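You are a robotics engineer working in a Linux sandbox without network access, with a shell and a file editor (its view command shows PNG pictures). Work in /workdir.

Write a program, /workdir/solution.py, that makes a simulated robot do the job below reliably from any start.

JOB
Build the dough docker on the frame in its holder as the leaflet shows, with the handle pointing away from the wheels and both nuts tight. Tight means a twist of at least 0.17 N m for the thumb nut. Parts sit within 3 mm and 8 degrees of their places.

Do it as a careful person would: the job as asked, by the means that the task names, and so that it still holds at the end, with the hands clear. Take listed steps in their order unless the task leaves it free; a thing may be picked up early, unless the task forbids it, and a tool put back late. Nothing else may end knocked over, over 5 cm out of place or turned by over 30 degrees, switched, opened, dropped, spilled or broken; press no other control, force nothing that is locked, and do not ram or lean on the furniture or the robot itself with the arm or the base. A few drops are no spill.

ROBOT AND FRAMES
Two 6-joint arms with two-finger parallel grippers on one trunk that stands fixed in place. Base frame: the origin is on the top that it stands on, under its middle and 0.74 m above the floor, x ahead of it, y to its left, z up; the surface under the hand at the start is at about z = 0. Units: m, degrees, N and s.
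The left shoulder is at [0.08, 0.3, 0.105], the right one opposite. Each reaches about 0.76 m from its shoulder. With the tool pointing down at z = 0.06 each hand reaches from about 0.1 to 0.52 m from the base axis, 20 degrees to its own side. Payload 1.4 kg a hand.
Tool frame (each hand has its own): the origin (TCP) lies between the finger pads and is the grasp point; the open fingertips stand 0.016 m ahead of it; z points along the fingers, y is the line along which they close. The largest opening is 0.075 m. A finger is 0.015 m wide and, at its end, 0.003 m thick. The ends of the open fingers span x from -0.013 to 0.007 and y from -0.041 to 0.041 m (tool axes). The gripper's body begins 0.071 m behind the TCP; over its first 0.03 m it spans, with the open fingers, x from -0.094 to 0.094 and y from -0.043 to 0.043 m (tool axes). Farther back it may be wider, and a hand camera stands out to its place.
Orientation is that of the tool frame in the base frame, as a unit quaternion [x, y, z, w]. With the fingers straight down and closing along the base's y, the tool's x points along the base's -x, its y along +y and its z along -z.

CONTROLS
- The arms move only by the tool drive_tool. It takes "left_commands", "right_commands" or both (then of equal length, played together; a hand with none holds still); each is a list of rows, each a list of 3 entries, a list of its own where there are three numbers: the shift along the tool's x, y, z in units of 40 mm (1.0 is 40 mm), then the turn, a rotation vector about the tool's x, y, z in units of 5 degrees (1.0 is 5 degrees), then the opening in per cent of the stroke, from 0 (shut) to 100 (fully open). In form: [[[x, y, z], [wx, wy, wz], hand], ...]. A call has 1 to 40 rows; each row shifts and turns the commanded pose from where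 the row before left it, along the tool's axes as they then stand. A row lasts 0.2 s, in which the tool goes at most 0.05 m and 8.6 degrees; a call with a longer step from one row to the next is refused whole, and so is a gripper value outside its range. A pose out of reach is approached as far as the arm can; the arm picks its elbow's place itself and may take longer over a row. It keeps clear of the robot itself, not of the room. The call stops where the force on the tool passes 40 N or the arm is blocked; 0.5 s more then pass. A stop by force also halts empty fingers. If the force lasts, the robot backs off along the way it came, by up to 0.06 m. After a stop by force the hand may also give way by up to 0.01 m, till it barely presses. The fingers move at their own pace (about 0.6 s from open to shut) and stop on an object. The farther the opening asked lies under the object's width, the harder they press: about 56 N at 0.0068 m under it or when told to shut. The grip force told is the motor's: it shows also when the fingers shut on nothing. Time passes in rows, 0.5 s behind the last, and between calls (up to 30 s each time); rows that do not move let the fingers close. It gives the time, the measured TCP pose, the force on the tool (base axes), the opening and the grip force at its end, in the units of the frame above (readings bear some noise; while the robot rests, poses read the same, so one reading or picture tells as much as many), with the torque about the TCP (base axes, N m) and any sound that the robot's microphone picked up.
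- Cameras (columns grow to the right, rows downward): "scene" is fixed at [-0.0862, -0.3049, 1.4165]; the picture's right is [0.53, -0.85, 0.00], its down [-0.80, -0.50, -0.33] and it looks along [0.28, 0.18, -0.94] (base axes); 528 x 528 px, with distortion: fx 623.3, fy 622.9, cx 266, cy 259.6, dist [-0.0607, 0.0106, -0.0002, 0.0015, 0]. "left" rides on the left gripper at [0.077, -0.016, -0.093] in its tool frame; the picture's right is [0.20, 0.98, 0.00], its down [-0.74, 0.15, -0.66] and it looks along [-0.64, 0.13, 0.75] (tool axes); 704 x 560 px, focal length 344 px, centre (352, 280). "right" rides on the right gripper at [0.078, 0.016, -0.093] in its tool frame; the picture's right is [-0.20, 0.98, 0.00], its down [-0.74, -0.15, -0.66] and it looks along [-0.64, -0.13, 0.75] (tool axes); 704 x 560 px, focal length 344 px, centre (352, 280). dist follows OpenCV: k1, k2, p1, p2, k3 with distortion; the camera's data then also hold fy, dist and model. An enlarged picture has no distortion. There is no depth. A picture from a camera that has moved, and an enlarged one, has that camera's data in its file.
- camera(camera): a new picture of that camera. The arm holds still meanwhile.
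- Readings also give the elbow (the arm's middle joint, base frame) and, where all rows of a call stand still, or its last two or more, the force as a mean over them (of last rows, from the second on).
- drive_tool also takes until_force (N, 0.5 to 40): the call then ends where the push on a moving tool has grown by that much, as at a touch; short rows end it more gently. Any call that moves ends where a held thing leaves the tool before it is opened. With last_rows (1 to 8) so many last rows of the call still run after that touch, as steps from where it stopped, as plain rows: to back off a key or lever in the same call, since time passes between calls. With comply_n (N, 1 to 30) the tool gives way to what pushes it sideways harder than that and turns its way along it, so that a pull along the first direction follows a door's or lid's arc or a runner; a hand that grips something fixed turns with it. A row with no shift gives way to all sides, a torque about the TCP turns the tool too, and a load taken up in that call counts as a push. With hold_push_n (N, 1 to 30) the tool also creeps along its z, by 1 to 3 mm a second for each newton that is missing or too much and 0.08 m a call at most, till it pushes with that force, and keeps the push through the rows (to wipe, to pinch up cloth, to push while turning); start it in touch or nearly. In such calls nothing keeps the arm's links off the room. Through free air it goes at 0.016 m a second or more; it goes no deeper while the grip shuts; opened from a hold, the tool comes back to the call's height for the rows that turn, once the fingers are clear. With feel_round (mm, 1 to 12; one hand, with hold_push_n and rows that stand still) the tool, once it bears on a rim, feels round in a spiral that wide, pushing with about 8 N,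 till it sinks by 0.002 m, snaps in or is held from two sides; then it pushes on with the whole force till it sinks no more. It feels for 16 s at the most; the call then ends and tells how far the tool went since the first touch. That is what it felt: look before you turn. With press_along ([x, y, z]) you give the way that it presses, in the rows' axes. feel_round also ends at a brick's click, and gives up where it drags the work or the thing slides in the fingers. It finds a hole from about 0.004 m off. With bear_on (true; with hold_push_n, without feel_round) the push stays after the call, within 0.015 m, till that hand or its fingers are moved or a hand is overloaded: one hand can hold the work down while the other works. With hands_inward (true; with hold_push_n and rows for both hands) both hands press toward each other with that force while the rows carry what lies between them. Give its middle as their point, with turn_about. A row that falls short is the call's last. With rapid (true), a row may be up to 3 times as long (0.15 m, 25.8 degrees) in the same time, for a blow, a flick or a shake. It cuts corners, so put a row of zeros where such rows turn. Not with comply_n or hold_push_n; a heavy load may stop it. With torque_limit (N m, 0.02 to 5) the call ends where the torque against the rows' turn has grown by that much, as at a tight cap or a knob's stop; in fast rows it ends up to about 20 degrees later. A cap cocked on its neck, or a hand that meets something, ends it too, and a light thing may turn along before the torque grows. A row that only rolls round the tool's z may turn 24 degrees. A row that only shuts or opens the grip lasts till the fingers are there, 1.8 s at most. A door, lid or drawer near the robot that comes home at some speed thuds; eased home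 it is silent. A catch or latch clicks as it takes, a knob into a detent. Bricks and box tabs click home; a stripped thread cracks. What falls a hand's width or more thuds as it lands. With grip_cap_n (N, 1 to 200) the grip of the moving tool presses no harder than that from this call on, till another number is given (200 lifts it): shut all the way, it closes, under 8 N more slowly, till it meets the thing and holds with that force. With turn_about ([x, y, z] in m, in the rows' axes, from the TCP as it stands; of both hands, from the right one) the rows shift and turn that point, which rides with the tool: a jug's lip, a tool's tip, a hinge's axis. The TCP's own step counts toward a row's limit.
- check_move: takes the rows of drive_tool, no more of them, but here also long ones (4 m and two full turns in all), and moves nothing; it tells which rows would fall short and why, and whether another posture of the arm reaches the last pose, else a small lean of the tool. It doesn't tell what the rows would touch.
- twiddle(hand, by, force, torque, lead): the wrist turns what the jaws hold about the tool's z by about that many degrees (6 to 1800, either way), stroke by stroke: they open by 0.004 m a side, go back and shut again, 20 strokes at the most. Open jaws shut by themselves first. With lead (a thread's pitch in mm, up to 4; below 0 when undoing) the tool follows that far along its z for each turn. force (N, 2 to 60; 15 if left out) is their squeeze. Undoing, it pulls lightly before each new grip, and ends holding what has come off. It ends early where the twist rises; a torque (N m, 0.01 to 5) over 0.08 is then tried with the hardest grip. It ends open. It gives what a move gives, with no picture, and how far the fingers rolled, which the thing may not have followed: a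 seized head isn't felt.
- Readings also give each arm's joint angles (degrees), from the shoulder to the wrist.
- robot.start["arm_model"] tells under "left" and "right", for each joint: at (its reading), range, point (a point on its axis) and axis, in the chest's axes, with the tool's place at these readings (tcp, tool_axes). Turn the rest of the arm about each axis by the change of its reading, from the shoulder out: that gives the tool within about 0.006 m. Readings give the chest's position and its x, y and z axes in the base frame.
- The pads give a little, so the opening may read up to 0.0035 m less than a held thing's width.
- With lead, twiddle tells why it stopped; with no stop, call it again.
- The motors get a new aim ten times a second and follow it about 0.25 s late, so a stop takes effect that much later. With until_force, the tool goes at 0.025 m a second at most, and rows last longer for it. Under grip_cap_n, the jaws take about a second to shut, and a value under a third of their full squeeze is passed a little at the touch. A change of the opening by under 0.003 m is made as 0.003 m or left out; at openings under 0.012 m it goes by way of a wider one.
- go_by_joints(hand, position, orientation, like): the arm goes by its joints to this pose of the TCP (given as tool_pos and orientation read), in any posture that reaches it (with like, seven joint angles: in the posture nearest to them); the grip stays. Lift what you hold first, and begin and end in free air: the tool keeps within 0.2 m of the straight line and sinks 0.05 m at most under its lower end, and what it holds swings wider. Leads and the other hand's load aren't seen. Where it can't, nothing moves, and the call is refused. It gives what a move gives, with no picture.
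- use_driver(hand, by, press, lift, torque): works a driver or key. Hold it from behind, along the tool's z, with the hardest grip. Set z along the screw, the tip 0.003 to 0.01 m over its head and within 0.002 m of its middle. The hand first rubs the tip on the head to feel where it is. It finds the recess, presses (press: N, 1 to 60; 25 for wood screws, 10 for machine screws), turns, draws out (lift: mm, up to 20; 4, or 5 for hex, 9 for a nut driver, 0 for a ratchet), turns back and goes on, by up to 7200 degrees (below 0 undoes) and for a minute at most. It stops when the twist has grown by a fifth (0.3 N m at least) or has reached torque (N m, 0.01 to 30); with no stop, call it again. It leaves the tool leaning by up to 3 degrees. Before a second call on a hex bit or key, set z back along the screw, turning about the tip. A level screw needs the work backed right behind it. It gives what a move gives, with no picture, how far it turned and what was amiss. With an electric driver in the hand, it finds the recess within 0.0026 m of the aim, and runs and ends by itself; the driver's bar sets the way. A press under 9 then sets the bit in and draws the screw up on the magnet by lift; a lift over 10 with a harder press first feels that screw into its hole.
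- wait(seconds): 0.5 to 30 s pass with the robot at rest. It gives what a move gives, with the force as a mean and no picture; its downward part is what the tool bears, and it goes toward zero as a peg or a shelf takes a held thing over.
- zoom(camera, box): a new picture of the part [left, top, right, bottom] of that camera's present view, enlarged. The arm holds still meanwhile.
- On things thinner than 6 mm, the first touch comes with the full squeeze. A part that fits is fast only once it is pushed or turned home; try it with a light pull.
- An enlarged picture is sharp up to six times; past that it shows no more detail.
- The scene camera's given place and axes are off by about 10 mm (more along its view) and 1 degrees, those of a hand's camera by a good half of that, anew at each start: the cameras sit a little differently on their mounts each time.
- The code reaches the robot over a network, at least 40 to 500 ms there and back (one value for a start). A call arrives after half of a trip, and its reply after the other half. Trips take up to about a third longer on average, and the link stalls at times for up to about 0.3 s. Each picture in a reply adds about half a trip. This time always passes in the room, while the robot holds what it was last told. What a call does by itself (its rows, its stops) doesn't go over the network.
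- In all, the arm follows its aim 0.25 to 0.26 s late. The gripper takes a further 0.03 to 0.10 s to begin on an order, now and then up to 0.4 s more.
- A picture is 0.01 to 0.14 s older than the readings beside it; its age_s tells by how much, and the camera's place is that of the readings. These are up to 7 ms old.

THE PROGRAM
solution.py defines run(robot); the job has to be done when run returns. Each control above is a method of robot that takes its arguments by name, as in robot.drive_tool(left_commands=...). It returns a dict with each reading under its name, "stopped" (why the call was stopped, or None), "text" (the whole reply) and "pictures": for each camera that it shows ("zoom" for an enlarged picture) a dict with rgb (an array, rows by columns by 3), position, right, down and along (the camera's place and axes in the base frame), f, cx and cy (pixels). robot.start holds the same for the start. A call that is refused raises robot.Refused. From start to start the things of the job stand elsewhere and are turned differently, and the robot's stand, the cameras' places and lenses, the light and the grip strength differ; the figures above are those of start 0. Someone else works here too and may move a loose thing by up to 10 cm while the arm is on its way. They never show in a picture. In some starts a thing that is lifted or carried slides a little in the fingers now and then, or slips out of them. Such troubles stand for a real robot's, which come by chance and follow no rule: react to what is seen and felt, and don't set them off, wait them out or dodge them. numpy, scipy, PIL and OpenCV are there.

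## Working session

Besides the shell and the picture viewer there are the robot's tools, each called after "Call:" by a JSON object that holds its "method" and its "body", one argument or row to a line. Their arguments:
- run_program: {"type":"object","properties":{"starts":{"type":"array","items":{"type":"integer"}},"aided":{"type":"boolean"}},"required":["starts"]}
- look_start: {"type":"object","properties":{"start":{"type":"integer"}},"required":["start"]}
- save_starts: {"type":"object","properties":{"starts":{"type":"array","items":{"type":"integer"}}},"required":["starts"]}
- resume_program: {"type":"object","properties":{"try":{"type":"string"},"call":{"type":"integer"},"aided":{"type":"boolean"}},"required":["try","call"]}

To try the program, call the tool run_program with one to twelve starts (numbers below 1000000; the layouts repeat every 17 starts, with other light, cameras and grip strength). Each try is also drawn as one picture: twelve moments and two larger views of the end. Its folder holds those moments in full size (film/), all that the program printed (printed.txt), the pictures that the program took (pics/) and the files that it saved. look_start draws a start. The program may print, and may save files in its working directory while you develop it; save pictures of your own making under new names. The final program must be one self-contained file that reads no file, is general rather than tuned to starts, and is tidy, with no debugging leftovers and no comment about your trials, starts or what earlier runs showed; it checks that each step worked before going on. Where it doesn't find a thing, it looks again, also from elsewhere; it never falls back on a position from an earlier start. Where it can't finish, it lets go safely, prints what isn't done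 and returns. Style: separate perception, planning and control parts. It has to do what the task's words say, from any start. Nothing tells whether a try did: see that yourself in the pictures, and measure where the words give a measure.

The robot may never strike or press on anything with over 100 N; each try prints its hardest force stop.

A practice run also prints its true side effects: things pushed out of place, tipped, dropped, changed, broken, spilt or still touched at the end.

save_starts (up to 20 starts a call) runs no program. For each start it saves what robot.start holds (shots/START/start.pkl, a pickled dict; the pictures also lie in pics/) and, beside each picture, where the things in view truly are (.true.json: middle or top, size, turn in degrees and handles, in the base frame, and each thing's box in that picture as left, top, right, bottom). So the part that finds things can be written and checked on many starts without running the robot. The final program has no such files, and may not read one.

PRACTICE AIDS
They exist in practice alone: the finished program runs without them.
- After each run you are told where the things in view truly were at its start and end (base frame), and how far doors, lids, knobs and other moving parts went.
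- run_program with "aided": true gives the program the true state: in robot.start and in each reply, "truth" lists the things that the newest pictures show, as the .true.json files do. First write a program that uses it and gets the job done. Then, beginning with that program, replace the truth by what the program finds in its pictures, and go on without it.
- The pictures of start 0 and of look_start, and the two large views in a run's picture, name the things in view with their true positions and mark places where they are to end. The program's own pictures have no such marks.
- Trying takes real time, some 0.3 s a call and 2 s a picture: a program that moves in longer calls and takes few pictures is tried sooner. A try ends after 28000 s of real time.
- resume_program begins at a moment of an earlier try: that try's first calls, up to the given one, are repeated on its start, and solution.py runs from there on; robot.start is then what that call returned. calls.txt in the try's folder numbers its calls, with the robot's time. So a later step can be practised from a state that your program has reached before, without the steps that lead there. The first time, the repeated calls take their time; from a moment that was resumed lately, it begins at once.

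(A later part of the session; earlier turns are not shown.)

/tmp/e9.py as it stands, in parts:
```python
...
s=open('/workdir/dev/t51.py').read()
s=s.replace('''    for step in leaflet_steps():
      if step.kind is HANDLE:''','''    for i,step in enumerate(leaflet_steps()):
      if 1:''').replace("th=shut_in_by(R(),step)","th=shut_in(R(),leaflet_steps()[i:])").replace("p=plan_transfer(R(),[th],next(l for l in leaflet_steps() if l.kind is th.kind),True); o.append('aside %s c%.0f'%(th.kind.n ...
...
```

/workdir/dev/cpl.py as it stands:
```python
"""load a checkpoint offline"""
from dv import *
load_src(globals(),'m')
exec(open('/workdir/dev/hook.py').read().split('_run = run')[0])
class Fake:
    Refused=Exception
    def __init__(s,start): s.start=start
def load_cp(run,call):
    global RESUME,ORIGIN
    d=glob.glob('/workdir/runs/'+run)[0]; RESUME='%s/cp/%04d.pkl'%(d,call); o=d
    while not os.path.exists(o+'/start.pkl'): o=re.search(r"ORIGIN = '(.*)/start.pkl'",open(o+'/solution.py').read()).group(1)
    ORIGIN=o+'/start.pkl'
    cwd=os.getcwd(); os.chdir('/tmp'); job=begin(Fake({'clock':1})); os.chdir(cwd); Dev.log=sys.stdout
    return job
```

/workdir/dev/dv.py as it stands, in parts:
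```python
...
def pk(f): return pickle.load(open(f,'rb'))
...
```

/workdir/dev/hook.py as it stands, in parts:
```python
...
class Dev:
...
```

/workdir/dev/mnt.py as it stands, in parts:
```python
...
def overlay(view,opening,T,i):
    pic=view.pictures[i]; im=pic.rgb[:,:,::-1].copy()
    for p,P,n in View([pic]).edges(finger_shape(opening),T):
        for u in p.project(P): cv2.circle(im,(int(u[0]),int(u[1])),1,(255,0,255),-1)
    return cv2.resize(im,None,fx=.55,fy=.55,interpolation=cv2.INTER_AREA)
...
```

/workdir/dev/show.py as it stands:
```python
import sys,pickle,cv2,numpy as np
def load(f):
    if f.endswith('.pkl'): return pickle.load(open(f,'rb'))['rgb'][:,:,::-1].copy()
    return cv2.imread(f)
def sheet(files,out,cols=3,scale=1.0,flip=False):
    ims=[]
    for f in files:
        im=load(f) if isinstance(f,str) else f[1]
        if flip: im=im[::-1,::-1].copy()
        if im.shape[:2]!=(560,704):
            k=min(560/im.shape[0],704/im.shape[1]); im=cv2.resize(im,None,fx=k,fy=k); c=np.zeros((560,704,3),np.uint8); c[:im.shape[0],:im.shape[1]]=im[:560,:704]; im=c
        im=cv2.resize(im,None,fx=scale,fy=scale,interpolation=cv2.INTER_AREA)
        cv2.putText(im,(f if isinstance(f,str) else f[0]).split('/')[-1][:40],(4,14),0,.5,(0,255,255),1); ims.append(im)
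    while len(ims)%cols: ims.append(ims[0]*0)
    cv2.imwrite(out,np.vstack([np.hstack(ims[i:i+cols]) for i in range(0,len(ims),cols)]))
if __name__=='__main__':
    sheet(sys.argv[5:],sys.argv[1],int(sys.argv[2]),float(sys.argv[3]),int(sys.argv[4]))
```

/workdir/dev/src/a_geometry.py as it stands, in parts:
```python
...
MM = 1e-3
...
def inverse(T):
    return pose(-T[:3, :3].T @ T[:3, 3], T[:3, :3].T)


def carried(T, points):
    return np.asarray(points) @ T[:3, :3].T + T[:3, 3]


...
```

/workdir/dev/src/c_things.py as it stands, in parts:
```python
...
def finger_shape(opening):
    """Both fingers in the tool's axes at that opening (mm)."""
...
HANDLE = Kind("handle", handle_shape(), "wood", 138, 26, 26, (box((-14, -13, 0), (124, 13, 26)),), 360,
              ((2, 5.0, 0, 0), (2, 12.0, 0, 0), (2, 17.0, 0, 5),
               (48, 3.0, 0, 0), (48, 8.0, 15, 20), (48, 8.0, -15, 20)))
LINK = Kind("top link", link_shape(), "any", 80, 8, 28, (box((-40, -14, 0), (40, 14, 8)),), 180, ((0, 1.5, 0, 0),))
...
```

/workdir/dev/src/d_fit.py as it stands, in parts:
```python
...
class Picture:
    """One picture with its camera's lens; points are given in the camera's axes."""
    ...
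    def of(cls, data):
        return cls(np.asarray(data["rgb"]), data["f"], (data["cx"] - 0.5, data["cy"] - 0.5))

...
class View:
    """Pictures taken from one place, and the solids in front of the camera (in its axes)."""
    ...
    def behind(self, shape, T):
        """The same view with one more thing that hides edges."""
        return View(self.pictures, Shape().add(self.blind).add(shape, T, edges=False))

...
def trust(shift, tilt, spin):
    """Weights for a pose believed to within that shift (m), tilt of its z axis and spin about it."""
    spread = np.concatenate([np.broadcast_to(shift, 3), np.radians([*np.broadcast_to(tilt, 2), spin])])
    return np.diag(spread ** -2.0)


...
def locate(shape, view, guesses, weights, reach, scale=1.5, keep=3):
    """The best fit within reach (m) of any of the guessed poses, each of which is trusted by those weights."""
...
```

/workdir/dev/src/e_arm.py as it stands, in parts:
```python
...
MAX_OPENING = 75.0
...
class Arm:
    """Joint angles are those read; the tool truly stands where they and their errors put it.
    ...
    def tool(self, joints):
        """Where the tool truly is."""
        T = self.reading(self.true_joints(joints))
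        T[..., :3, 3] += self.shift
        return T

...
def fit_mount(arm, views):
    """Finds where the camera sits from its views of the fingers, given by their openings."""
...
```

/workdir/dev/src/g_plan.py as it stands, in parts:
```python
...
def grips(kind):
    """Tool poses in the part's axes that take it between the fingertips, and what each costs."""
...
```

```bash
cd /workdir/dev; cat src/d_fit.py; cat mnt.py
```

```text
# =============================================================================
# Perception: fitting edge models to pictures
# =============================================================================
class Picture:
    """One picture with its camera's lens; points are given in the camera's axes."""

    def __init__(self, rgb, focal, centre):
        self.rgb, self.focal, self.centre = rgb, focal, np.array(centre, float)
        self.size = np.array(rgb.shape[1::-1])
        self._reduced = {}

    @classmethod
    def of(cls, data):
        return cls(np.asarray(data["rgb"]), data["f"], (data["cx"] - 0.5, data["cy"] - 0.5))

    def reduced(self, factor):
        """The same view with about that many times fewer pixels across."""
        factor = 2 ** (round(2 * np.log2(factor)) / 2)
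        if factor <= 1:
            return self
        if factor not in self._reduced:
            rgb = cv2.resize(self.rgb, None, fx=1 / factor, fy=1 / factor, interpolation=cv2.INTER_AREA)
            self._reduced[factor] = Picture(rgb, self.focal / factor, (self.centre + 0.5) / factor - 0.5)
        return self._reduced[factor]

    def project(self, points):
        return self.centre + self.focal * points[..., :2] / np.maximum(points[..., 2:], 1e-3)

    def rays(self, pixels):
        flat = (np.asarray(pixels, float) - self.centre) / self.focal
        return np.concatenate([flat, np.ones_like(flat[..., :1])], axis=-1)

    def contains(self, pixels, margin=3):
        return np.all((pixels > margin) & (pixels < self.size - 1 - margin), axis=-1)

    @lru_cache(maxsize=8)
    def slopes(self):
        """Structure tensor of the log colours, in units of the picture's own grain."""
        image = cv2.GaussianBlur(np.log(self.rgb.astype(np.float32) + 40), (0, 0), 0.9)
        gx = cv2.Scharr(image, cv2.CV_32F, 1, 0, scale=1 / 32)
        gy = cv2.Scharr(image, cv2.CV_32F, 0, 1, scale=1 / 32)
        tensor = np.dstack([cv2.transform(product, np.ones((1, 3))) for product in (gx * gx, gx * gy, gy * gy)])
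        grain = np.percentile(tensor[::4, ::4, 0] + tensor[::4, ::4, 2], 35)
        return tensor / np.float32(8 * grain + 0.012 ** 2)

    def contrast(self, pixels, normals):
        """How strong an edge with each row's normal is at that row's pixels."""
        tensor = cv2.remap(self.slopes(), pixels.astype(np.float32), None, cv2.INTER_LINEAR)
        nx, ny = normals[:, :1].astype(np.float32), normals[:, 1:].astype(np.float32)
        across = nx * nx * tensor[..., 0] + 2 * nx * ny * tensor[..., 1] + ny * ny * tensor[..., 2]
        along = tensor[..., 0] + tensor[..., 2] - across
        return np.sqrt(np.maximum(across - 4 * along, 0))

    def crossings(self, pixels, normals, reach):
        """Edges met along each normal: their distances in pixels and how sure each is."""
        steps = np.arange(-reach - 1, reach + 2)
        profile = self.contrast(pixels[:, None] + steps[None, :, None] * normals[:, None], normals)
        before, here, after = profile[:, :-2], profile[:, 1:-1], profile[:, 2:]
        peak = (here > before) & (here >= after)
        offsets = steps[1:-1] + 0.5 * (after - before) / np.maximum(2 * here - before - after, 1e-6) * peak
        return offsets, peak * here ** 2 / (1 + here ** 2)


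@dataclass
class View:
    """Pictures taken from one place, and the solids in front of the camera (in its axes)."""
    pictures: list
    blind: Shape = field(default_factory=Shape)

    def behind(self, shape, T):
        """The same view with one more thing that hides edges."""
        return View(self.pictures, Shape().add(self.blind).add(shape, T, edges=False))

    def wide(self):
        return View(self.pictures[-1:], self.blind)

    def coarse(self, T, pixels_per_mm):
        """Its sharpest picture that holds the place, reduced to about that scale there."""
        place = T[:3, 3]
        picture = max(self.pictures, key=lambda p: p.focal if p.contains(p.project(place), 20) else -p.focal)
        return View([picture.reduced(picture.focal * MM / max(place[2], 0.03) / pixels_per_mm)], self.blind)

    def edges(self, shape, T):
        """The shape's visible edge points and their normals, each in the sharpest picture that holds it."""
        points, tangents = shape.outline(inverse(T)[:3, 3])
        points, tangents = carried(T, points), tangents @ T[:3, :3].T
        free = (points[:, 2] > 0.02) & ~self.blind.hides(points, np.zeros(3))
        for picture in sorted(self.pictures, key=lambda p: -p.focal):
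            mine = free & picture.contains(picture.project(points))
            free &= ~mine
            if mine.any():
                run = unit(tangents[mine, :2] - points[mine, :2] * tangents[mine, 2:] / points[mine, 2:])
                yield picture, points[mine], np.column_stack([-run[:, 1], run[:, 0]])


@dataclass
class Fit:
    pose: np.ndarray        # of the shape in the camera's axes
    support: float          # the share of its visible edges that the pictures show
    count: int              # how many edge points were in view
    weights: np.ndarray     # how firmly they fix its shift and turn, in its own axes

    @property
    def evidence(self):
        """How many more of its edge points are shown than chance would give."""
        return (self.support - 0.2) * self.count


def trust(shift, tilt, spin):
    """Weights for a pose believed to within that shift (m), tilt of its z axis and spin about it."""
    spread = np.concatenate([np.broadcast_to(shift, 3), np.radians([*np.broadcast_to(tilt, 2), spin])])
    return np.diag(spread ** -2.0)


def drift(belief, T):
    """Shift and turn (radians) from the believed pose to T, in T's axes."""
    return np.concatenate([(T[:3, 3] - belief[:3, 3]) @ T[:3, :3],
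                           np.radians(turn_vector(belief[:3, :3].T @ T[:3, :3]))])


def support_of(shape, view, T, slack=1.0):
    """How well the pictures show the shape's edges at pose T, and how many are in view."""
    found = [np.zeros(0)]
    for picture, points, normals in view.edges(shape, T):
        offsets, sureness = picture.crossings(picture.project(points), normals, int(2 * slack + 1))
        found.append((sureness * np.exp(-0.5 * (offsets / slack) ** 2)).max(1))
    found = np.concatenate(found)
    return float(found.sum() / (len(found) + 10)), len(found)


def refine(shape, view, start, belief, weights, blurs=(3, 2, 1.4, 1, 0.8)):
    """Slides the shape onto the nearest edges, held loosely to the believed pose.

    The blurs (pixels) tell how far an edge may lie from the shape in each round.
    """
    T, firmness = start, weights
    for blur in blurs:
        rows, offsets, sureness = [], [], []
        for picture, points, normals in view.edges(shape, T):
            found = picture.crossings(picture.project(points), normals, int(2.5 * blur + 1))
            depth = points[:, 2:]
            pull = picture.focal / depth * np.column_stack([normals, -np.sum(normals * points[:, :2] / depth, 1)])
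            rows.append(np.hstack([pull, np.cross(points - T[:3, 3], pull)]).reshape(-1, 3) @ T[:3, :3])
            offsets.append(found[0])
            sureness.append(found[1])
        if not rows:
            break
        rows, offsets, sureness = np.vstack(rows).reshape(-1, 6), np.vstack(offsets), np.vstack(sureness)
        held = weights @ drift(belief, T)
        step = np.zeros(6)
        for _ in range(4):
            match = sureness * np.exp(-0.5 * ((offsets - (rows @ step)[:, None]) / blur) ** 2)
            match /= (match.sum(1, keepdims=True) + 0.25) * blur ** 2 * max(1.0, len(rows) / 100)
            firmness = (rows.T * match.sum(1)) @ rows + weights
            step = np.linalg.solve(firmness, rows.T @ np.sum(match * offsets, 1) - held)
        T = T @ pose(step[:3], turn(np.degrees(step[3:])))
    return Fit(T, *support_of(shape, view, T), firmness)


def sweep(shape, view, guess, reach, keep):
    """Tries the guessed pose at all shifts across the view, up to reach (m); the best with their scores."""
    found = []
    for picture, points, normals in view.edges(shape, guess):
        middle, every = points.mean(0), max(1, len(points) // 120)
        span = min(40, int(reach * picture.focal / middle[2]) + 1)
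        steps = np.arange(-span, span + 1.0)
        shifts = np.stack(np.meshgrid(steps, steps), axis=-1).reshape(-1, 2)
        contrast = picture.contrast(picture.project(points[::every])[:, None] + shifts, normals[::every])
        score = np.sum(contrast / (1.5 + contrast), 0) / (len(contrast) + 10)
        score = score.reshape(len(steps), -1)
        peaks = np.flatnonzero(score >= cv2.dilate(score, np.ones((5, 5), np.uint8)))
        for index in peaks[np.argsort(-score.flat[peaks])[:keep]]:
            goal = picture.rays(picture.project(middle) + shifts[index]) * middle[2]
            found.append((score.flat[index], shifted(guess, goal - middle)))
    return found


def locate(shape, view, guesses, weights, reach, scale=1.5, keep=3):
    """The best fit within reach (m) of any of the guessed poses, each of which is trusted by those weights."""
    coarse = view.coarse(guesses[0], scale)
    starts = [(score, T, guess) for guess in guesses for score, T in sweep(shape, coarse, guess, reach, keep)]
    fits = []
    for _, T, guess in sorted(starts, key=lambda start: -start[0])[:keep]:
        T = refine(shape, coarse, T, guess, weights, (2, 1.4, 1)).pose
        fits.append(refine(shape, view, T, guess, weights))
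    return max(fits, key=lambda fit: fit.evidence, default=Fit(guesses[0], 0.0, 0, weights))


from cpl import *
def mount_views(d):
    start=pickle.load(open(d+'/start.pkl','rb')); Dev.log=open('/dev/null','w')
    fs=[f for f in sorted(glob.glob(d+'/pics/*.json')) if not os.path.basename(f).startswith('000')]
    ld=lambda f:dict(json.load(open(f)),rgb=cv2.imread(f[:-4]+'png')[:,:,::-1].copy())
    for k,side in enumerate(('left','right')):
        v=[View([Picture.of(ld(f)) for f in fs[4*k+2*i:4*k+2*i+2]]) for i in range(2)]
        yield Arm(side,start),v[1],{MAX_OPENING:v[0]}
def overlay(view,opening,T,i):
    pic=view.pictures[i]; im=pic.rgb[:,:,::-1].copy()
    for p,P,n in View([pic]).edges(finger_shape(opening),T):
        for u in p.project(P): cv2.circle(im,(int(u[0]),int(u[1])),1,(255,0,255),-1)
    return cv2.resize(im,None,fx=.55,fy=.55,interpolation=cv2.INTER_AREA)
if __name__=='__main__':
    arm,shut,others=list(mount_views(sys.argv[1]))[int(sys.argv[2])]
    fit=fit_mount(arm,shut,others); print(fit.support,(inverse(fit.pose)-arm.read_mount)[:3,3]/MM)
    ims=[overlay(v,o,fit.pose,i) for o,v in [(0,shut),*others.items()] for i in (0,1)]
    h=min(i.shape[0] for i in ims); cv2.imwrite('/tmp/b.png',np.hstack([i[:h] for i in ims]))
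```

Call:
{"method": "save_starts", "body": {
  "starts": [180,186]
}}

```text
shots/180: start.pkl, pics/000_scene.true.json, pics/000_right.true.json, pics/000_left.true.json
shots/186: start.pkl, pics/000_scene.true.json, pics/000_right.true.json, pics/000_left.true.json
```

```bash
cd /workdir/dev; grep -n "def fit_mount" -A45 src/*.py | cut -d- -f3- | head -70; grep -n "def find_camera" -A40 src/j_survey.py | head -60; cat src/e_arm.py | head -130
```

```text
src/e_arm.py:166:def fit_mount(arm, views):
    """Finds where the camera sits from its views of the fingers, given by their openings."""
    belief = inverse(arm.read_mount)
    weights = trust(6 * MM, 0.4, 0.4)
    guesses = [shifted(belief, UP * depth * MM) for depth in range(-20, 21, 4)]
    coarse = {opening: view.coarse(belief, 1.4) for opening, view in views.items()}
    starts = [T for opening, view in coarse.items() for guess in guesses
              for _, T in sweep(finger_shape(opening), view, guess, 20 * MM, 8)]
    starts.sort(key=lambda T: -sum(support_of(finger_shape(opening), coarse[opening], T, 2.0)[0] for opening in views))
    best = Fit(belief, 0.0, 0, weights)
    for T in starts[:8]:
        for blur in (5, 4, 3, 2, 1.5, 1, 1):
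            fits = [refine(finger_shape(opening), view, T, belief, weights / len(views), (blur,))
                    for opening, view in views.items()]
            firmness = sum(fit.weights for fit in fits)
            step = np.linalg.solve(firmness, sum(fit.weights @ drift(T, fit.pose) for fit in fits))
            T = T @ pose(step[:3], turn(np.degrees(step[3:])))
        found = Fit(T, np.mean([fit.support for fit in fits]), 0, firmness)
        best = max(best, found, key=lambda fit: fit.support)
    return best


class Calibration:
    """Works out the errors of both arms, and the holder's place, from sightings of the frame in it."""
    SPREAD = np.array([0.5, 0.35, 0.5, 2.6, 1.6, 2.4, 1.0, 1.0, 1.0, 0.45, 0.3, 0.2])

    def __init__(self, arms):
        self.arms, self.sightings, self.place = arms, [], None
        self.vote = 0.0      # for the frame standing as first seen, and not end for end

    def standing(self, turned):
        return upright(np.append(self.place[:2] * MM, 0), self.place[2] + 180 * turned)

    @property
    def holder(self):
        return self.standing(self.vote < 0)

    def count(self, arm):
        return sum(sighting[0].arm is arm for sighting in self.sightings)

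    def add(self, shot, fit, lead):
        """Takes in a fit, whose evidence is ahead by that lead of the same fit end for end."""
        seen = shot.camera @ fit.pose
        if self.place is None:
            self.place = np.append(seen[:2, 3] / MM, yaw_of(seen))
        turned = abs(wrap(yaw_of(seen) - self.place[2])) > 90
48:    def find_camera(self, hand):
49-        """Finds where the camera sits on the hand, from how it sees the fingers; if need be, over other ground."""
50-        fits = []
51-        for _ in self.tour(hand):
52-            views = {}
53-            for opening in (MAX_OPENING, 0):
54-                hand.open_to(opening)
55-                views[opening] = View(hand.look(hand.tool[:3, 3], 2.4, wide=True).view.pictures)
56-            fits.append(fit_mount(hand.arm, views))
57-            note("mount", hand.side, fits[-1].support, (inverse(fits[-1].pose) - hand.arm.read_mount)[:3, 3] / MM)  # DBG
58-            if fits[-1].support > 0.52:
59-                break
60-        best = max(fits, key=lambda fit: fit.support)
61-        if best.support < 0.3:
62-            raise Unfinished(f"the {hand.side} camera does not make out its fingers")
63-        hand.arm.mount = inverse(best.pose)
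64-
65-    def find_frame(self):
66-        self.scene.leaflet = find_leaflet(self.shots)
67-        ahead = (np.abs(MAP_POINTS[..., 1]) < BOTH_REACH) & (np.abs(MAP_POINTS[..., 0] - 0.45) < 0.15)
68-        for maps in itertools.chain([self.maps()], ([table] for table in self.glances(ahead))):
69-            self.scene.holder = self.scene.frame = find_holder(maps)
70-            if self.scene.holder is not None:
71-                return
72-        raise Unfinished("the frame is not to be seen")
73-
74-    def calibrate(self, hand):
75-        for number, (back, height, aside, tilt) in enumerate(CALIBRATION_VIEWS + SPARE_VIEWS):
76-            count, place = self.calibration.count(hand.arm), self.scene.holder[:3, 3]
77-            if number >= len(CALIBRATION_VIEWS) and count >= 3:
78-                break
79-            heading = heading_of(place - hand.arm.base)
80-            T = tool_pose(place - back * direction(heading) + height * UP, heading + aside, tilt)
81-            if not np.isfinite(self.crew.room(hand).cost(T[None], 0)[0]) or not self.crew.go(hand, [T]):
82-                continue
83-            shot = hand.look(place + 0.1 * UP, 2, wide=True)
84-            self.shots.append(shot)
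85-            fit, lead = sight_holder(shot, self.scene.holder, roughly=count == 0)
86-            note("calib", hand.side, round(fit.support, 2), fit.count, round(lead))  # DBG
87-            if fit.support > 0.45:
88-                self.calibration.add(shot, fit, lead)
# =============================================================================
# The arms: kinematics, and the errors of their readings
# =============================================================================
UPPER_ARM, FOREARM, WRIST, FOREARM_BEND = 0.264, 0.2522, 0.0739, np.radians(13.75)
TCP_FROM_WRIST = np.array([0.044, 0.0, 0.1664])
JOINT_LOW = np.array([-148.0, -88, 2, -88, -88, -118])
JOINT_HIGH = np.array([148.0, 118, 175, 88, 88, 118])
MAX_OPENING = 75.0


def spun(axis, angles):
    """Rotations about one of the base axes by all the angles (radians)."""
    R = np.zeros(np.shape(angles) + (3, 3))
    i, j = (axis + 1) % 3, (axis + 2) % 3
    R[..., axis, axis] = 1
    R[..., i, i] = R[..., j, j] = np.cos(angles)
    R[..., j, i], R[..., i, j] = np.sin(angles), -np.sin(angles)
    return R


def tool_pose(position, heading, tilt):
    """The tool leaning by tilt from straight down, its fingertips toward the heading."""
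    return pose(position, spun(2, np.radians(heading)) @ spun(1, np.radians(180 - tilt)))


def camera_pose(picture):
    left, _, right = np.linalg.svd(np.column_stack([picture[k] for k in ("right", "down", "along")]))
    return pose(picture["position"], left @ right)


def read_pose(reply, side):
    return pose(reply[f"{side}_tool_pos"], Rotation.from_quat(reply[f"{side}_orientation"]).as_matrix())


class Arm:
    """Joint angles are those read; the tool truly stands where they and their errors put it.

    All methods also take stacks of joint angles or poses.
    """

    def __init__(self, side, start):
        self.side = side
        points = np.array(start["arm_model"][side]["point"]) + start["chest position"]
        self.base = np.append(points[0, :2], points[1, 2])
        self.shoulder_lead = np.linalg.norm(points[1, :2] - points[0, :2])
        self.outward = np.sign(self.base[1])
        reading = read_pose(start, side)
        self.home = self.read_joints(reading)
        self.lens = Picture.of(start["pictures"][side])
        self.read_mount = inverse(reading) @ camera_pose(start["pictures"][side])
        self.mount = self.read_mount
        self.set_errors(np.zeros(12))

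    def set_errors(self, errors):
        """Joint offsets, a shift of the whole arm (mm) and a turn of the camera about the TCP."""
        self.errors = errors
        self.shift = errors[6:9] * MM + (self.reading(self.home) - self.reading(self.home + errors[:6]))[:3, 3]
        self.camera_turn = pose(rotation=turn(errors[9:]))

    def bones(self, joints):
        """Shoulder, elbow, end of the forearm and wrist."""
        swing, lift, elbow, nod = np.moveaxis(np.radians(joints), -1, 0)[:4]
        out = direction(np.degrees(swing))
        points = [self.base + self.shoulder_lead * out]
        for length, angle in ((UPPER_ARM, lift), (FOREARM, lift + elbow - FOREARM_BEND), (WRIST, lift + elbow + nod)):
            points.append(points[-1] + length * (np.sin(angle)[..., None] * out + np.cos(angle)[..., None] * UP))
        return points

    def reading(self, joints):
        """The tool's pose as the robot reads it."""
        swing, lift, elbow, nod, sway, roll = np.moveaxis(np.radians(joints), -1, 0)
        T = np.zeros(swing.shape + (4, 4))
        T[..., :3, :3] = spun(2, swing) @ spun(1, lift + elbow + nod) @ spun(0, -sway) @ spun(2, roll)
        T[..., :3, 3] = self.bones(joints)[-1] + T[..., :3, :3] @ TCP_FROM_WRIST
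        T[..., 3, 3] = 1
        return T

    def read_joints(self, T):
        """The joint angles that give this reading; NaN where it is out of reach."""
        wrist = T[..., :3, 3] - T[..., :3, :3] @ TCP_FROM_WRIST - self.base
        swing = np.arctan2(wrist[..., 1], wrist[..., 0])
        R = spun(2, -swing) @ T[..., :3, :3]
        pitch = np.arctan2(R[..., 0, 2], R[..., 2, 2]) % (2 * np.pi)
        sway = np.arcsin(np.clip(R[..., 1, 2], -1, 1))
        roll = np.arctan2(R[..., 1, 0], R[..., 1, 1])
        out = np.hypot(wrist[..., 0], wrist[..., 1]) - self.shoulder_lead - WRIST * np.sin(pitch)
        up = wrist[..., 2] - WRIST * np.cos(pitch)
        cosine = (out ** 2 + up ** 2 - UPPER_ARM ** 2 - FOREARM ** 2) / (2 * UPPER_ARM * FOREARM)
        bend = np.arccos(np.where(np.abs(cosine) < 1, cosine, np.nan))
        lift = np.arctan2(out, up) - np.arctan2(FOREARM * np.sin(bend), UPPER_ARM + FOREARM * np.cos(bend))
        elbow = bend + FOREARM_BEND
        return np.degrees(np.stack([swing, lift, elbow, pitch - lift - elbow, sway, roll], axis=-1))

    @staticmethod
    def sag(joints):
        """How far the arm's own weight bends it beyond its readings."""
        _, lift, elbow, nod, sway, _ = np.moveaxis(np.radians(joints), -1, 0)
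        pitch = lift + elbow + nod
        hand = np.sin(pitch) * (0.15 * np.cos(sway) + 0.012)
        whole = hand + 0.325 * np.sin(lift + elbow - FOREARM_BEND) + 0.47 * np.sin(lift)
        return np.stack([0 * hand, whole, 0 * hand, 5.5 * hand, 0.3 * np.cos(pitch) * np.sin(sway), 0 * hand], axis=-1)

    @staticmethod
    def friction(joints):
        """Degrees by which each joint trails its command when it moves."""
        return np.array([0.14, 0.17 + 0.3 * max(0.0, np.sin(np.radians(joints[1]))), 0.15, 0.17, 0.2, 0.16])

    def true_joints(self, joints):
        return joints + self.errors[:6] + self.sag(joints) - self.sag(self.home)

    def tool(self, joints):
        """Where the tool truly is."""
        T = self.reading(self.true_joints(joints))
        T[..., :3, 3] += self.shift
        return T

    def camera(self, joints):
        return self.tool(joints) @ self.camera_in_tool

    @property
    def camera_in_tool(self):
        return self.camera_turn @ self.mount

    def joints_for(self, T):
        """The readings at which the tool is truly at T."""
        T = np.array(T)
        T[..., :3, 3] -= self.shift
        true = self.read_joints(T)
        near = 2 * true - self.true_joints(true)
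        return near + true - self.true_joints(near)
```

```bash
cd /workdir/dev; export OMP_NUM_THREADS=1; cat > t60.py <<'E'
from cpl import *
Dev.log=open('/dev/null','w')
ld=lambda f:dict(json.load(open(f+'.json')),rgb=cv2.imread(f+'.png')[:,:,::-1].copy())
def mount(n,names,side='left'):
    st=pk(f'/workdir/shots/{n}/start.pkl'); arm=Arm(side,st); d=f'/workdir/runs/035_start{n}/pics/'
    v={o:View([Picture.of(ld(d+x)) for x in xs]) for o,xs in zip((MAX_OPENING,0),names)}
    f=fit_mount(arm,v); arm.mount=inverse(f.pose); print('mount',f.support); return arm,d
def grip(arm,d,names,kind,opening,site):
    view=View([Picture.of(ld(d+x)) for x in names]); tool=inverse(arm.mount)
    fb=view.behind(finger_shape(opening),tool)
    P,_=grips(kind); n=len(P)//len(kind.sites); P=P[site*n:(site+1)*n]
    best=max((locate(kind.shape,fb,[tool@inverse(g)],trust(6*MM,4,4),12*MM,keep=4) for g in P if g[2,2]>-0.9 and g[0,2]>0),key=lambda f:f.evidence)
    g=inverse(best.pose)@tool
    print(names,'support %.2f'%best.support,'tilt %.0f'%np.degrees(np.arccos(-g[2,2])),'corners',[carried(g,np.array([7,s*opening/2,16])*MM)/MM for s in(-1,1)])
    return overlay(globals(),view,[(kind.shape,best.pose),(finger_shape(opening),tool)])
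arm,d=mount(180,[('002_zoom','003_left'),('005_zoom','006_left')])
ims=[grip(arm,d,[x],LINK,o,0) for x,o in (('568_zoom',42),('586_zoom',42),('592_zoom',27))]
ims+=[grip(arm,d,x,HANDLE,40,1) for x in (('455_zoom','456_left'),)]
arm,d=mount(186,[('002_zoom','003_left'),('005_zoom','006_left')])
ims+=[grip(arm,d,x,HANDLE,o,1) for x,o in ((('451_zoom','452_left'),40),(('466_zoom','467_left'),40),(('470_zoom',),25))]
sheet([(str(i),m) for i,m in enumerate(ims)],'/tmp/s.png',4,.55,True)
E
python3 t60.py
```

```text
mount 0.656297400261796
['568_zoom'] support 0.80 tilt 45 corners [array([  0.1, -19.7,   2.7]), array([-0.1, 22.3,  2.9])]
['586_zoom'] support 0.79 tilt 44 corners [array([ -1.3, -21.7,   1.5]), array([-1.6, 20.3,  1.4])]
['592_zoom'] support 0.65 tilt 45 corners [array([ -0.5, -13.9,   0.5]), array([-0.2, 13.1,  0.5])]
('455_zoom', '456_left') support 0.86 tilt 47 corners [array([  2.8, -20. ,   5.7]), array([ 3.1, 20. ,  5.8])]
mount 0.6291586775602851
('451_zoom', '452_left') support 0.67 tilt 49 corners [array([  2.2, -21.2,   9.8]), array([ 1.5, 18.8,  9.7])]
('466_zoom', '467_left') support 0.81 tilt 50 corners [array([  1.7, -19.8,  11.7]), array([ 1.5, 20.2, 11.8])]
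('470_zoom',) support 0.83 tilt 49 corners [array([ -0.2, -13.9,  10.7]), array([ 2.2, 11. , 10.8])]
```

```bash
cd /workdir/dev; cat > ends.py <<'E'
import sys,glob,cv2,numpy as np
from show import sheet
run=sys.argv[1]; a=[];b=[]
for d in sorted(glob.glob(f'/workdir/runs/{run}_start*')):
    n=d.split('start')[-1]
    a.append((n,cv2.imread(sorted(glob.glob(d+'/film/*.png'))[-1])))
    p=sorted(glob.glob(d+'/pics/*.png'))[-1]; b.append((n+' '+p.split('/')[-1],cv2.imread(p)[::-1,::-1].copy()))
sheet(a,'/tmp/e1.png',5,.5); sheet(b,'/tmp/e2.png',5,.5)
cv2.imwrite('/tmp/e.png',np.vstack([cv2.imread('/tmp/e1.png'),cv2.imread('/tmp/e2.png')]))
E
python3 ends.py 035
```

```text
(no output)
```

View /tmp/e.png

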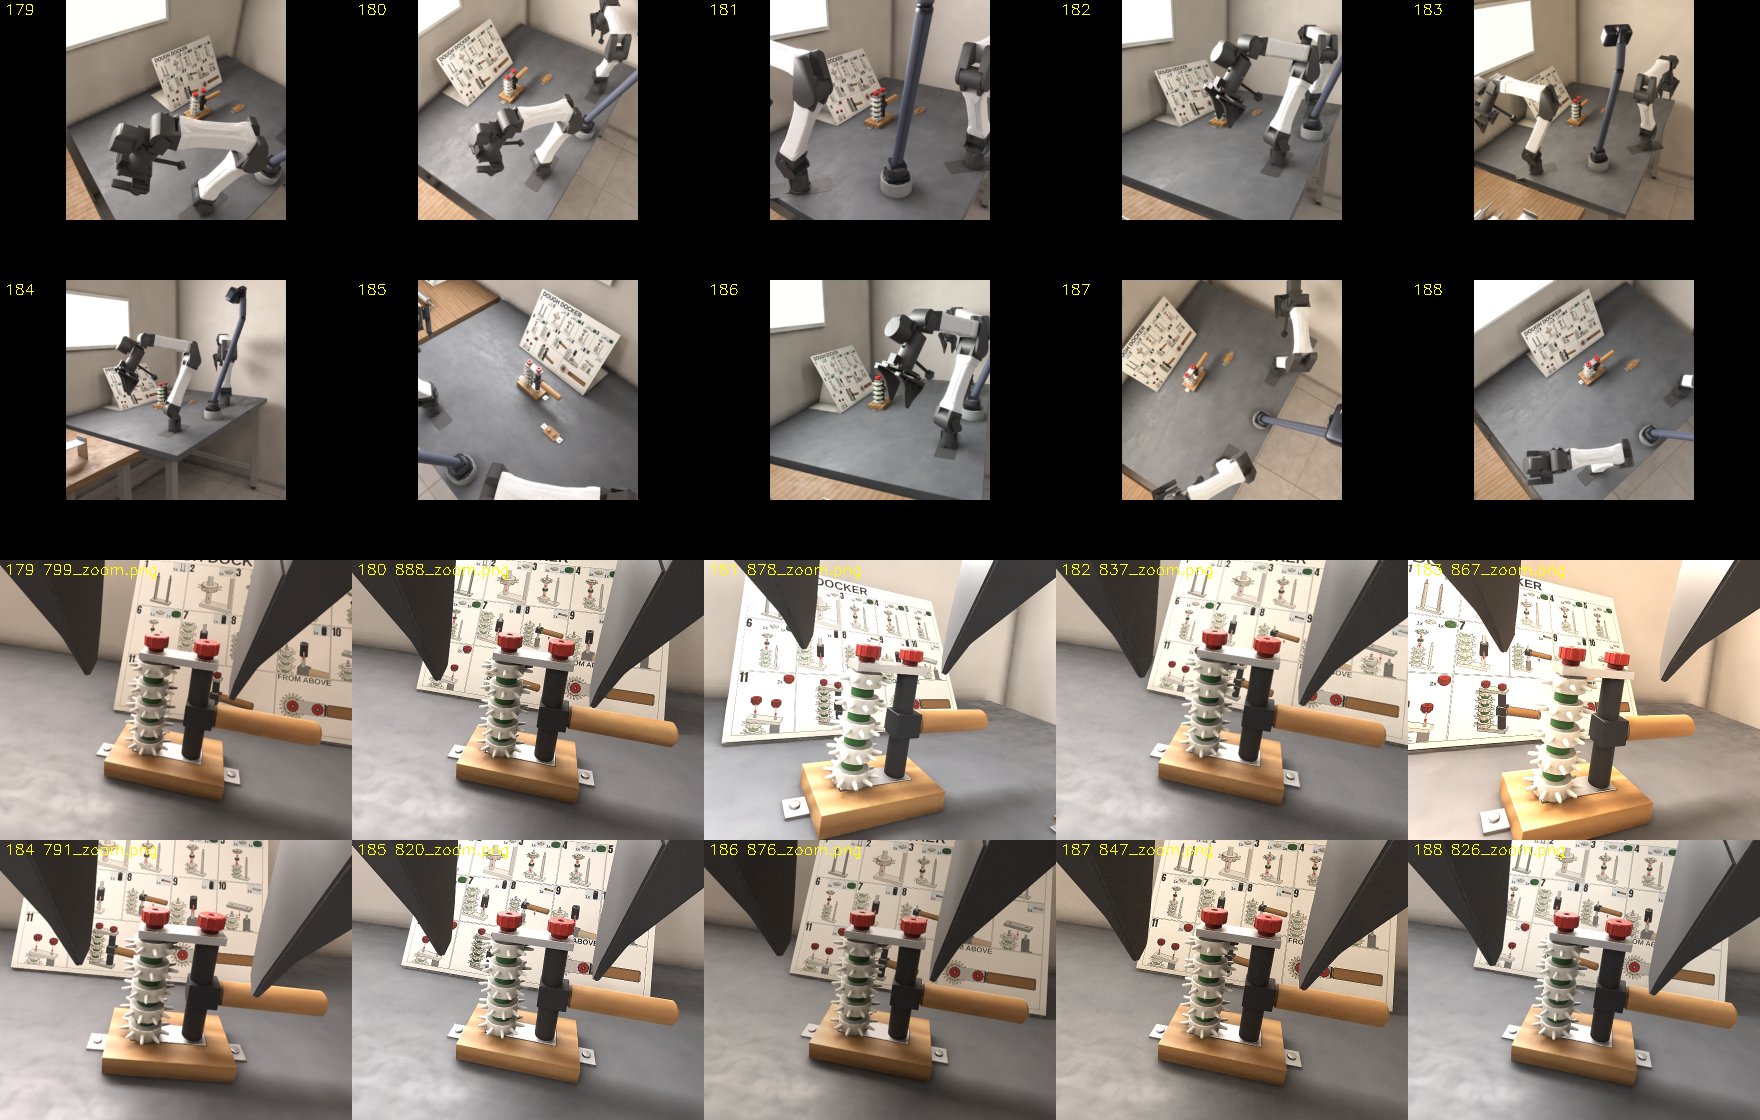

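```bash
cd /workdir/dev; cp -r src src_v035; cp /workdir/solution.py solution_v035.py; cat build.py; cat hook.py; cat x_one.py; ls x*.py
```

```text
"""build.py final | build.py dev|EXPERIMENT.py [RUN CALL]"""
import sys,glob,re,os
src=''.join(open(f).read() for f in sorted(glob.glob('/workdir/dev/src/*.py')))
if sys.argv[1]=='final':
    src=src.replace("        if not self.crew.scene.things():  # DBG\n    ","")
    out=''.join(l for l in src.splitlines(True) if '# DBG' not in l).rstrip()+'\n'
else:
    out=src+open('/workdir/dev/hook.py').read()+(open(sys.argv[1]).read() if sys.argv[1]!='dev' else '')
    out=out.replace("    job = Job(robot)\n","")
    if len(sys.argv)>2:
        d=glob.glob('/workdir/runs/%s'%sys.argv[2])[0]
        o=d
        while not os.path.exists(o+'/start.pkl'): o=re.search(r"ORIGIN = '(.*)/start.pkl'",open(o+'/solution.py').read()).group(1)
        out+="\nRESUME = '%s/cp/%04d.pkl'\nORIGIN = '%s/start.pkl'\n"%(d,int(sys.argv[3]),o); print(os.path.basename(d))
compile(out,'solution.py','exec'); open('/workdir/solution.py','w').write(out); print(len(out.splitlines()),'lines')
# ---------------------------------------------------------------- development harness
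import builtins, json, os, pickle, sys, time, traceback
np.set_printoptions(precision=1, suppress=True, linewidth=200)
NAMES = {'docker wheel': WHEEL, 'spacer ring': RING, 'long sleeve': SLEEVE, 'docker handle': HANDLE, 'top link': LINK, 'thumb nut': NUT}
KINDS = {k.name: k for k in STOCK}
class Dev:
    calls = 0; clock = 0; truth = []; log = None; job = None; state = None
class Counted:
    def __init__(self, robot, start):
        self.robot, self.start, self.Refused = robot, start, robot.Refused
    def __getattr__(self, name):
        def call(**kw):
            Dev.calls += 1
            r = getattr(self.robot, name)(**kw)
            Dev.clock = r.get('clock', Dev.clock)
            if r.get('truth'): Dev.truth = r['truth']
            for l in r.get('text', '').splitlines():
                if not l.startswith(('clock', 'left_', 'right_', 'chest', 'left joints allow', 'right joints allow')) and name not in ('zoom', 'camera', 'check_move'): note('  >', l[:250])
            return r
        return call
def tru(*names):
    return ' | '.join('%s %s y%.0f t%s' % (t['name'].split()[-1], (np.array(t['centre']) * 1e3).round().astype(int), t['yaw'], t.get('tilt')) for t in sorted(Dev.truth, key=lambda t: (t['name'] == 'docker frame', t['centre'][2])) if t['name'].split()[-1] in names and abs(t['centre'][2]) > .024)
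def note(*a):
    print('%4d %5.0f' % (Dev.calls, Dev.clock), *[round(float(x), 2) if isinstance(x, (float, np.floating)) else x for x in a], file=Dev.log, flush=True)
def ht(T): return '%.0f/%.0f' % (wrap(heading_of(T[:3, 1]) - 90), np.degrees(np.arctan2(T[:3, 2] @ np.cross(T[:3, 1], UP), -T[2, 2])))
def versus(kind, T):
    mid = carried(T, kind.solids[0].pose[:3, 3] if kind else (0, 0, .0815))
    c = [t for t in Dev.truth if NAMES.get(t['name'], 0) is kind or (kind is None and t['name'] == 'docker frame')]
    if not c: return ''
    t = min(c, key=lambda t: np.linalg.norm(mid - t['centre']))
    return 'est-true %s yaw %.1f true tilt %s est %.1f' % ((mid - t['centre']) / MM, wrap(yaw_of(T) - t['yaw'], (kind.spin or 1e-3) if kind else 360), t.get('tilt'), lean_of(T))
def draw(shot, items, name):
    pic = shot.view.pictures[0]; im = pic.rgb[:, :, ::-1].copy()
    for k, (shape, T) in enumerate(items):
        for p, P, n in View([pic], shot.view.blind).edges(shape, T):
            for u in p.project(P): cv2.circle(im, (int(round(u[0] * 16)), int(round(u[1] * 16))), 12, [(255, 0, 255), (0, 255, 255), (255, 255, 0)][k % 3], -1, cv2.LINE_AA, 4)
    os.makedirs('dbg', exist_ok=True); cv2.imwrite('dbg/%04d_%s.jpg' % (Dev.calls, name), im)
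    pickle.dump(dict(side=shot.arm.side, joints=shot.joints, pics=[(cv2.imencode('.png', p.rgb)[1], p.focal, p.centre) for p in shot.view.pictures], blind=shot.view.blind.solids, camera=shot.camera,
                     cit=shot.arm.camera_in_tool, poses=[T for _, T in items], truth=Dev.truth, mounted=len(Dev.job.crew.scene.mounted)), open('dbg/%04d_%s.pkl' % (Dev.calls, name), 'wb'))
def plain(x):
    if isinstance(x, Kind): return ('@kind', x.name)
    if isinstance(x, Thing): return ('@Thing', {k: plain(v) for k, v in vars(x).items()})
    if isinstance(x, list): return [plain(v) for v in x]
    return x
def revive(x):
    if isinstance(x, tuple) and x and isinstance(x[0], str):
        if x[0] == '@kind': return KINDS[x[1]]
        if x[0] == '@Thing': return Thing(**{k: revive(v) for k, v in x[1].items()})
    if isinstance(x, list): return [revive(v) for v in x]
    return x
def checkpoint(_, name, extra=None):
    crew = Dev.job.crew
    s = dict(name=name, calls=Dev.calls, extra=plain(extra), scene={k: plain(v) for k, v in vars(crew.scene).items()},
             hands=[dict({k: plain(v) for k, v in vars(h).items() if k not in ('robot', 'arm', 'reply')}, reply={k: v for k, v in h.reply.items() if k != 'pictures'}) for h in crew.hands],
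             arms=[(h.arm.mount, h.arm.errors) for h in crew.hands])
    os.makedirs('cp', exist_ok=True); pickle.dump(s, open('cp/%04d.pkl' % Dev.calls, 'wb')); note('checkpoint', name, Dev.calls, 'real %.0f cpu %.0f' % (time.time() - Dev.t0, time.process_time()))
def begin(robot):
    Dev.log = open('log.txt', 'w'); Dev.t0 = time.time()
    if 'arm_model' in robot.start and robot.start['clock'] == 0:
        pickle.dump(robot.start, open('start.pkl', 'wb')); Dev.truth = robot.start.get('truth') or []
        Dev.job = Job(Counted(robot, robot.start))
        return Dev.job
    s = pickle.load(open(RESUME, 'rb'))
    job = Dev.job = Job(Counted(robot, pickle.load(open(ORIGIN, 'rb')))); Dev.calls = s['calls']
    vars(job.crew.scene).update({k: revive(v) for k, v in s['scene'].items()})
    for h, d, (m, e) in zip(job.crew.hands, s['hands'], s['arms']):
        vars(h).update({k: revive(v) for k, v in d.items()}); h.arm.mount = m; h.arm.set_errors(e)
    Dev.state = (s['name'], revive(s['extra']))
    if 'experiment' in globals(): experiment(job, Dev.state)
    return job
def true_place(kind):
    f = [t for t in Dev.truth if t['name'] == 'docker frame']; c = [t for t in Dev.truth if NAMES.get(t['name'], 0) is kind and t['centre'][2] > .1]
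    if not f or not c: return ''
    f = f[0]; t = max(c, key=lambda t: t['centre'][2]); p = carried(inverse(upright(np.array(f['centre']) - .0815 * UP, f['yaw'])), t['centre']) / MM
    return 'true mid %s tilt %s frame tilt %s' % (p.round(1), t.get('tilt'), f.get('tilt'))
def rel(a, b=None):
    T = a if b is None else inverse(b.pose) @ a.pose
    return '%s lean %s' % ((T[:3, 3] / MM).round(1), np.degrees(T[:2, 2]).round(1))
_run = run
def run(robot):
    try: _run(robot)
    except Exception:
        traceback.print_exc(file=Dev.log); Dev.log.flush(); print('FAILED', traceback.format_exc()[-500:])
    note('END real %.0f cpu %.0f' % (time.time() - Dev.t0, time.process_time()))

def experiment(job, state):
    def build():
        job.do(job.steps_left[0])
    job.build = build
x1.py
x2.py
x20.py
x21.py
x22.py
x3.py
x4.py
x5.py
x6.py
x7.py
x_one.py
x_probe.py
x_probe2.py
```

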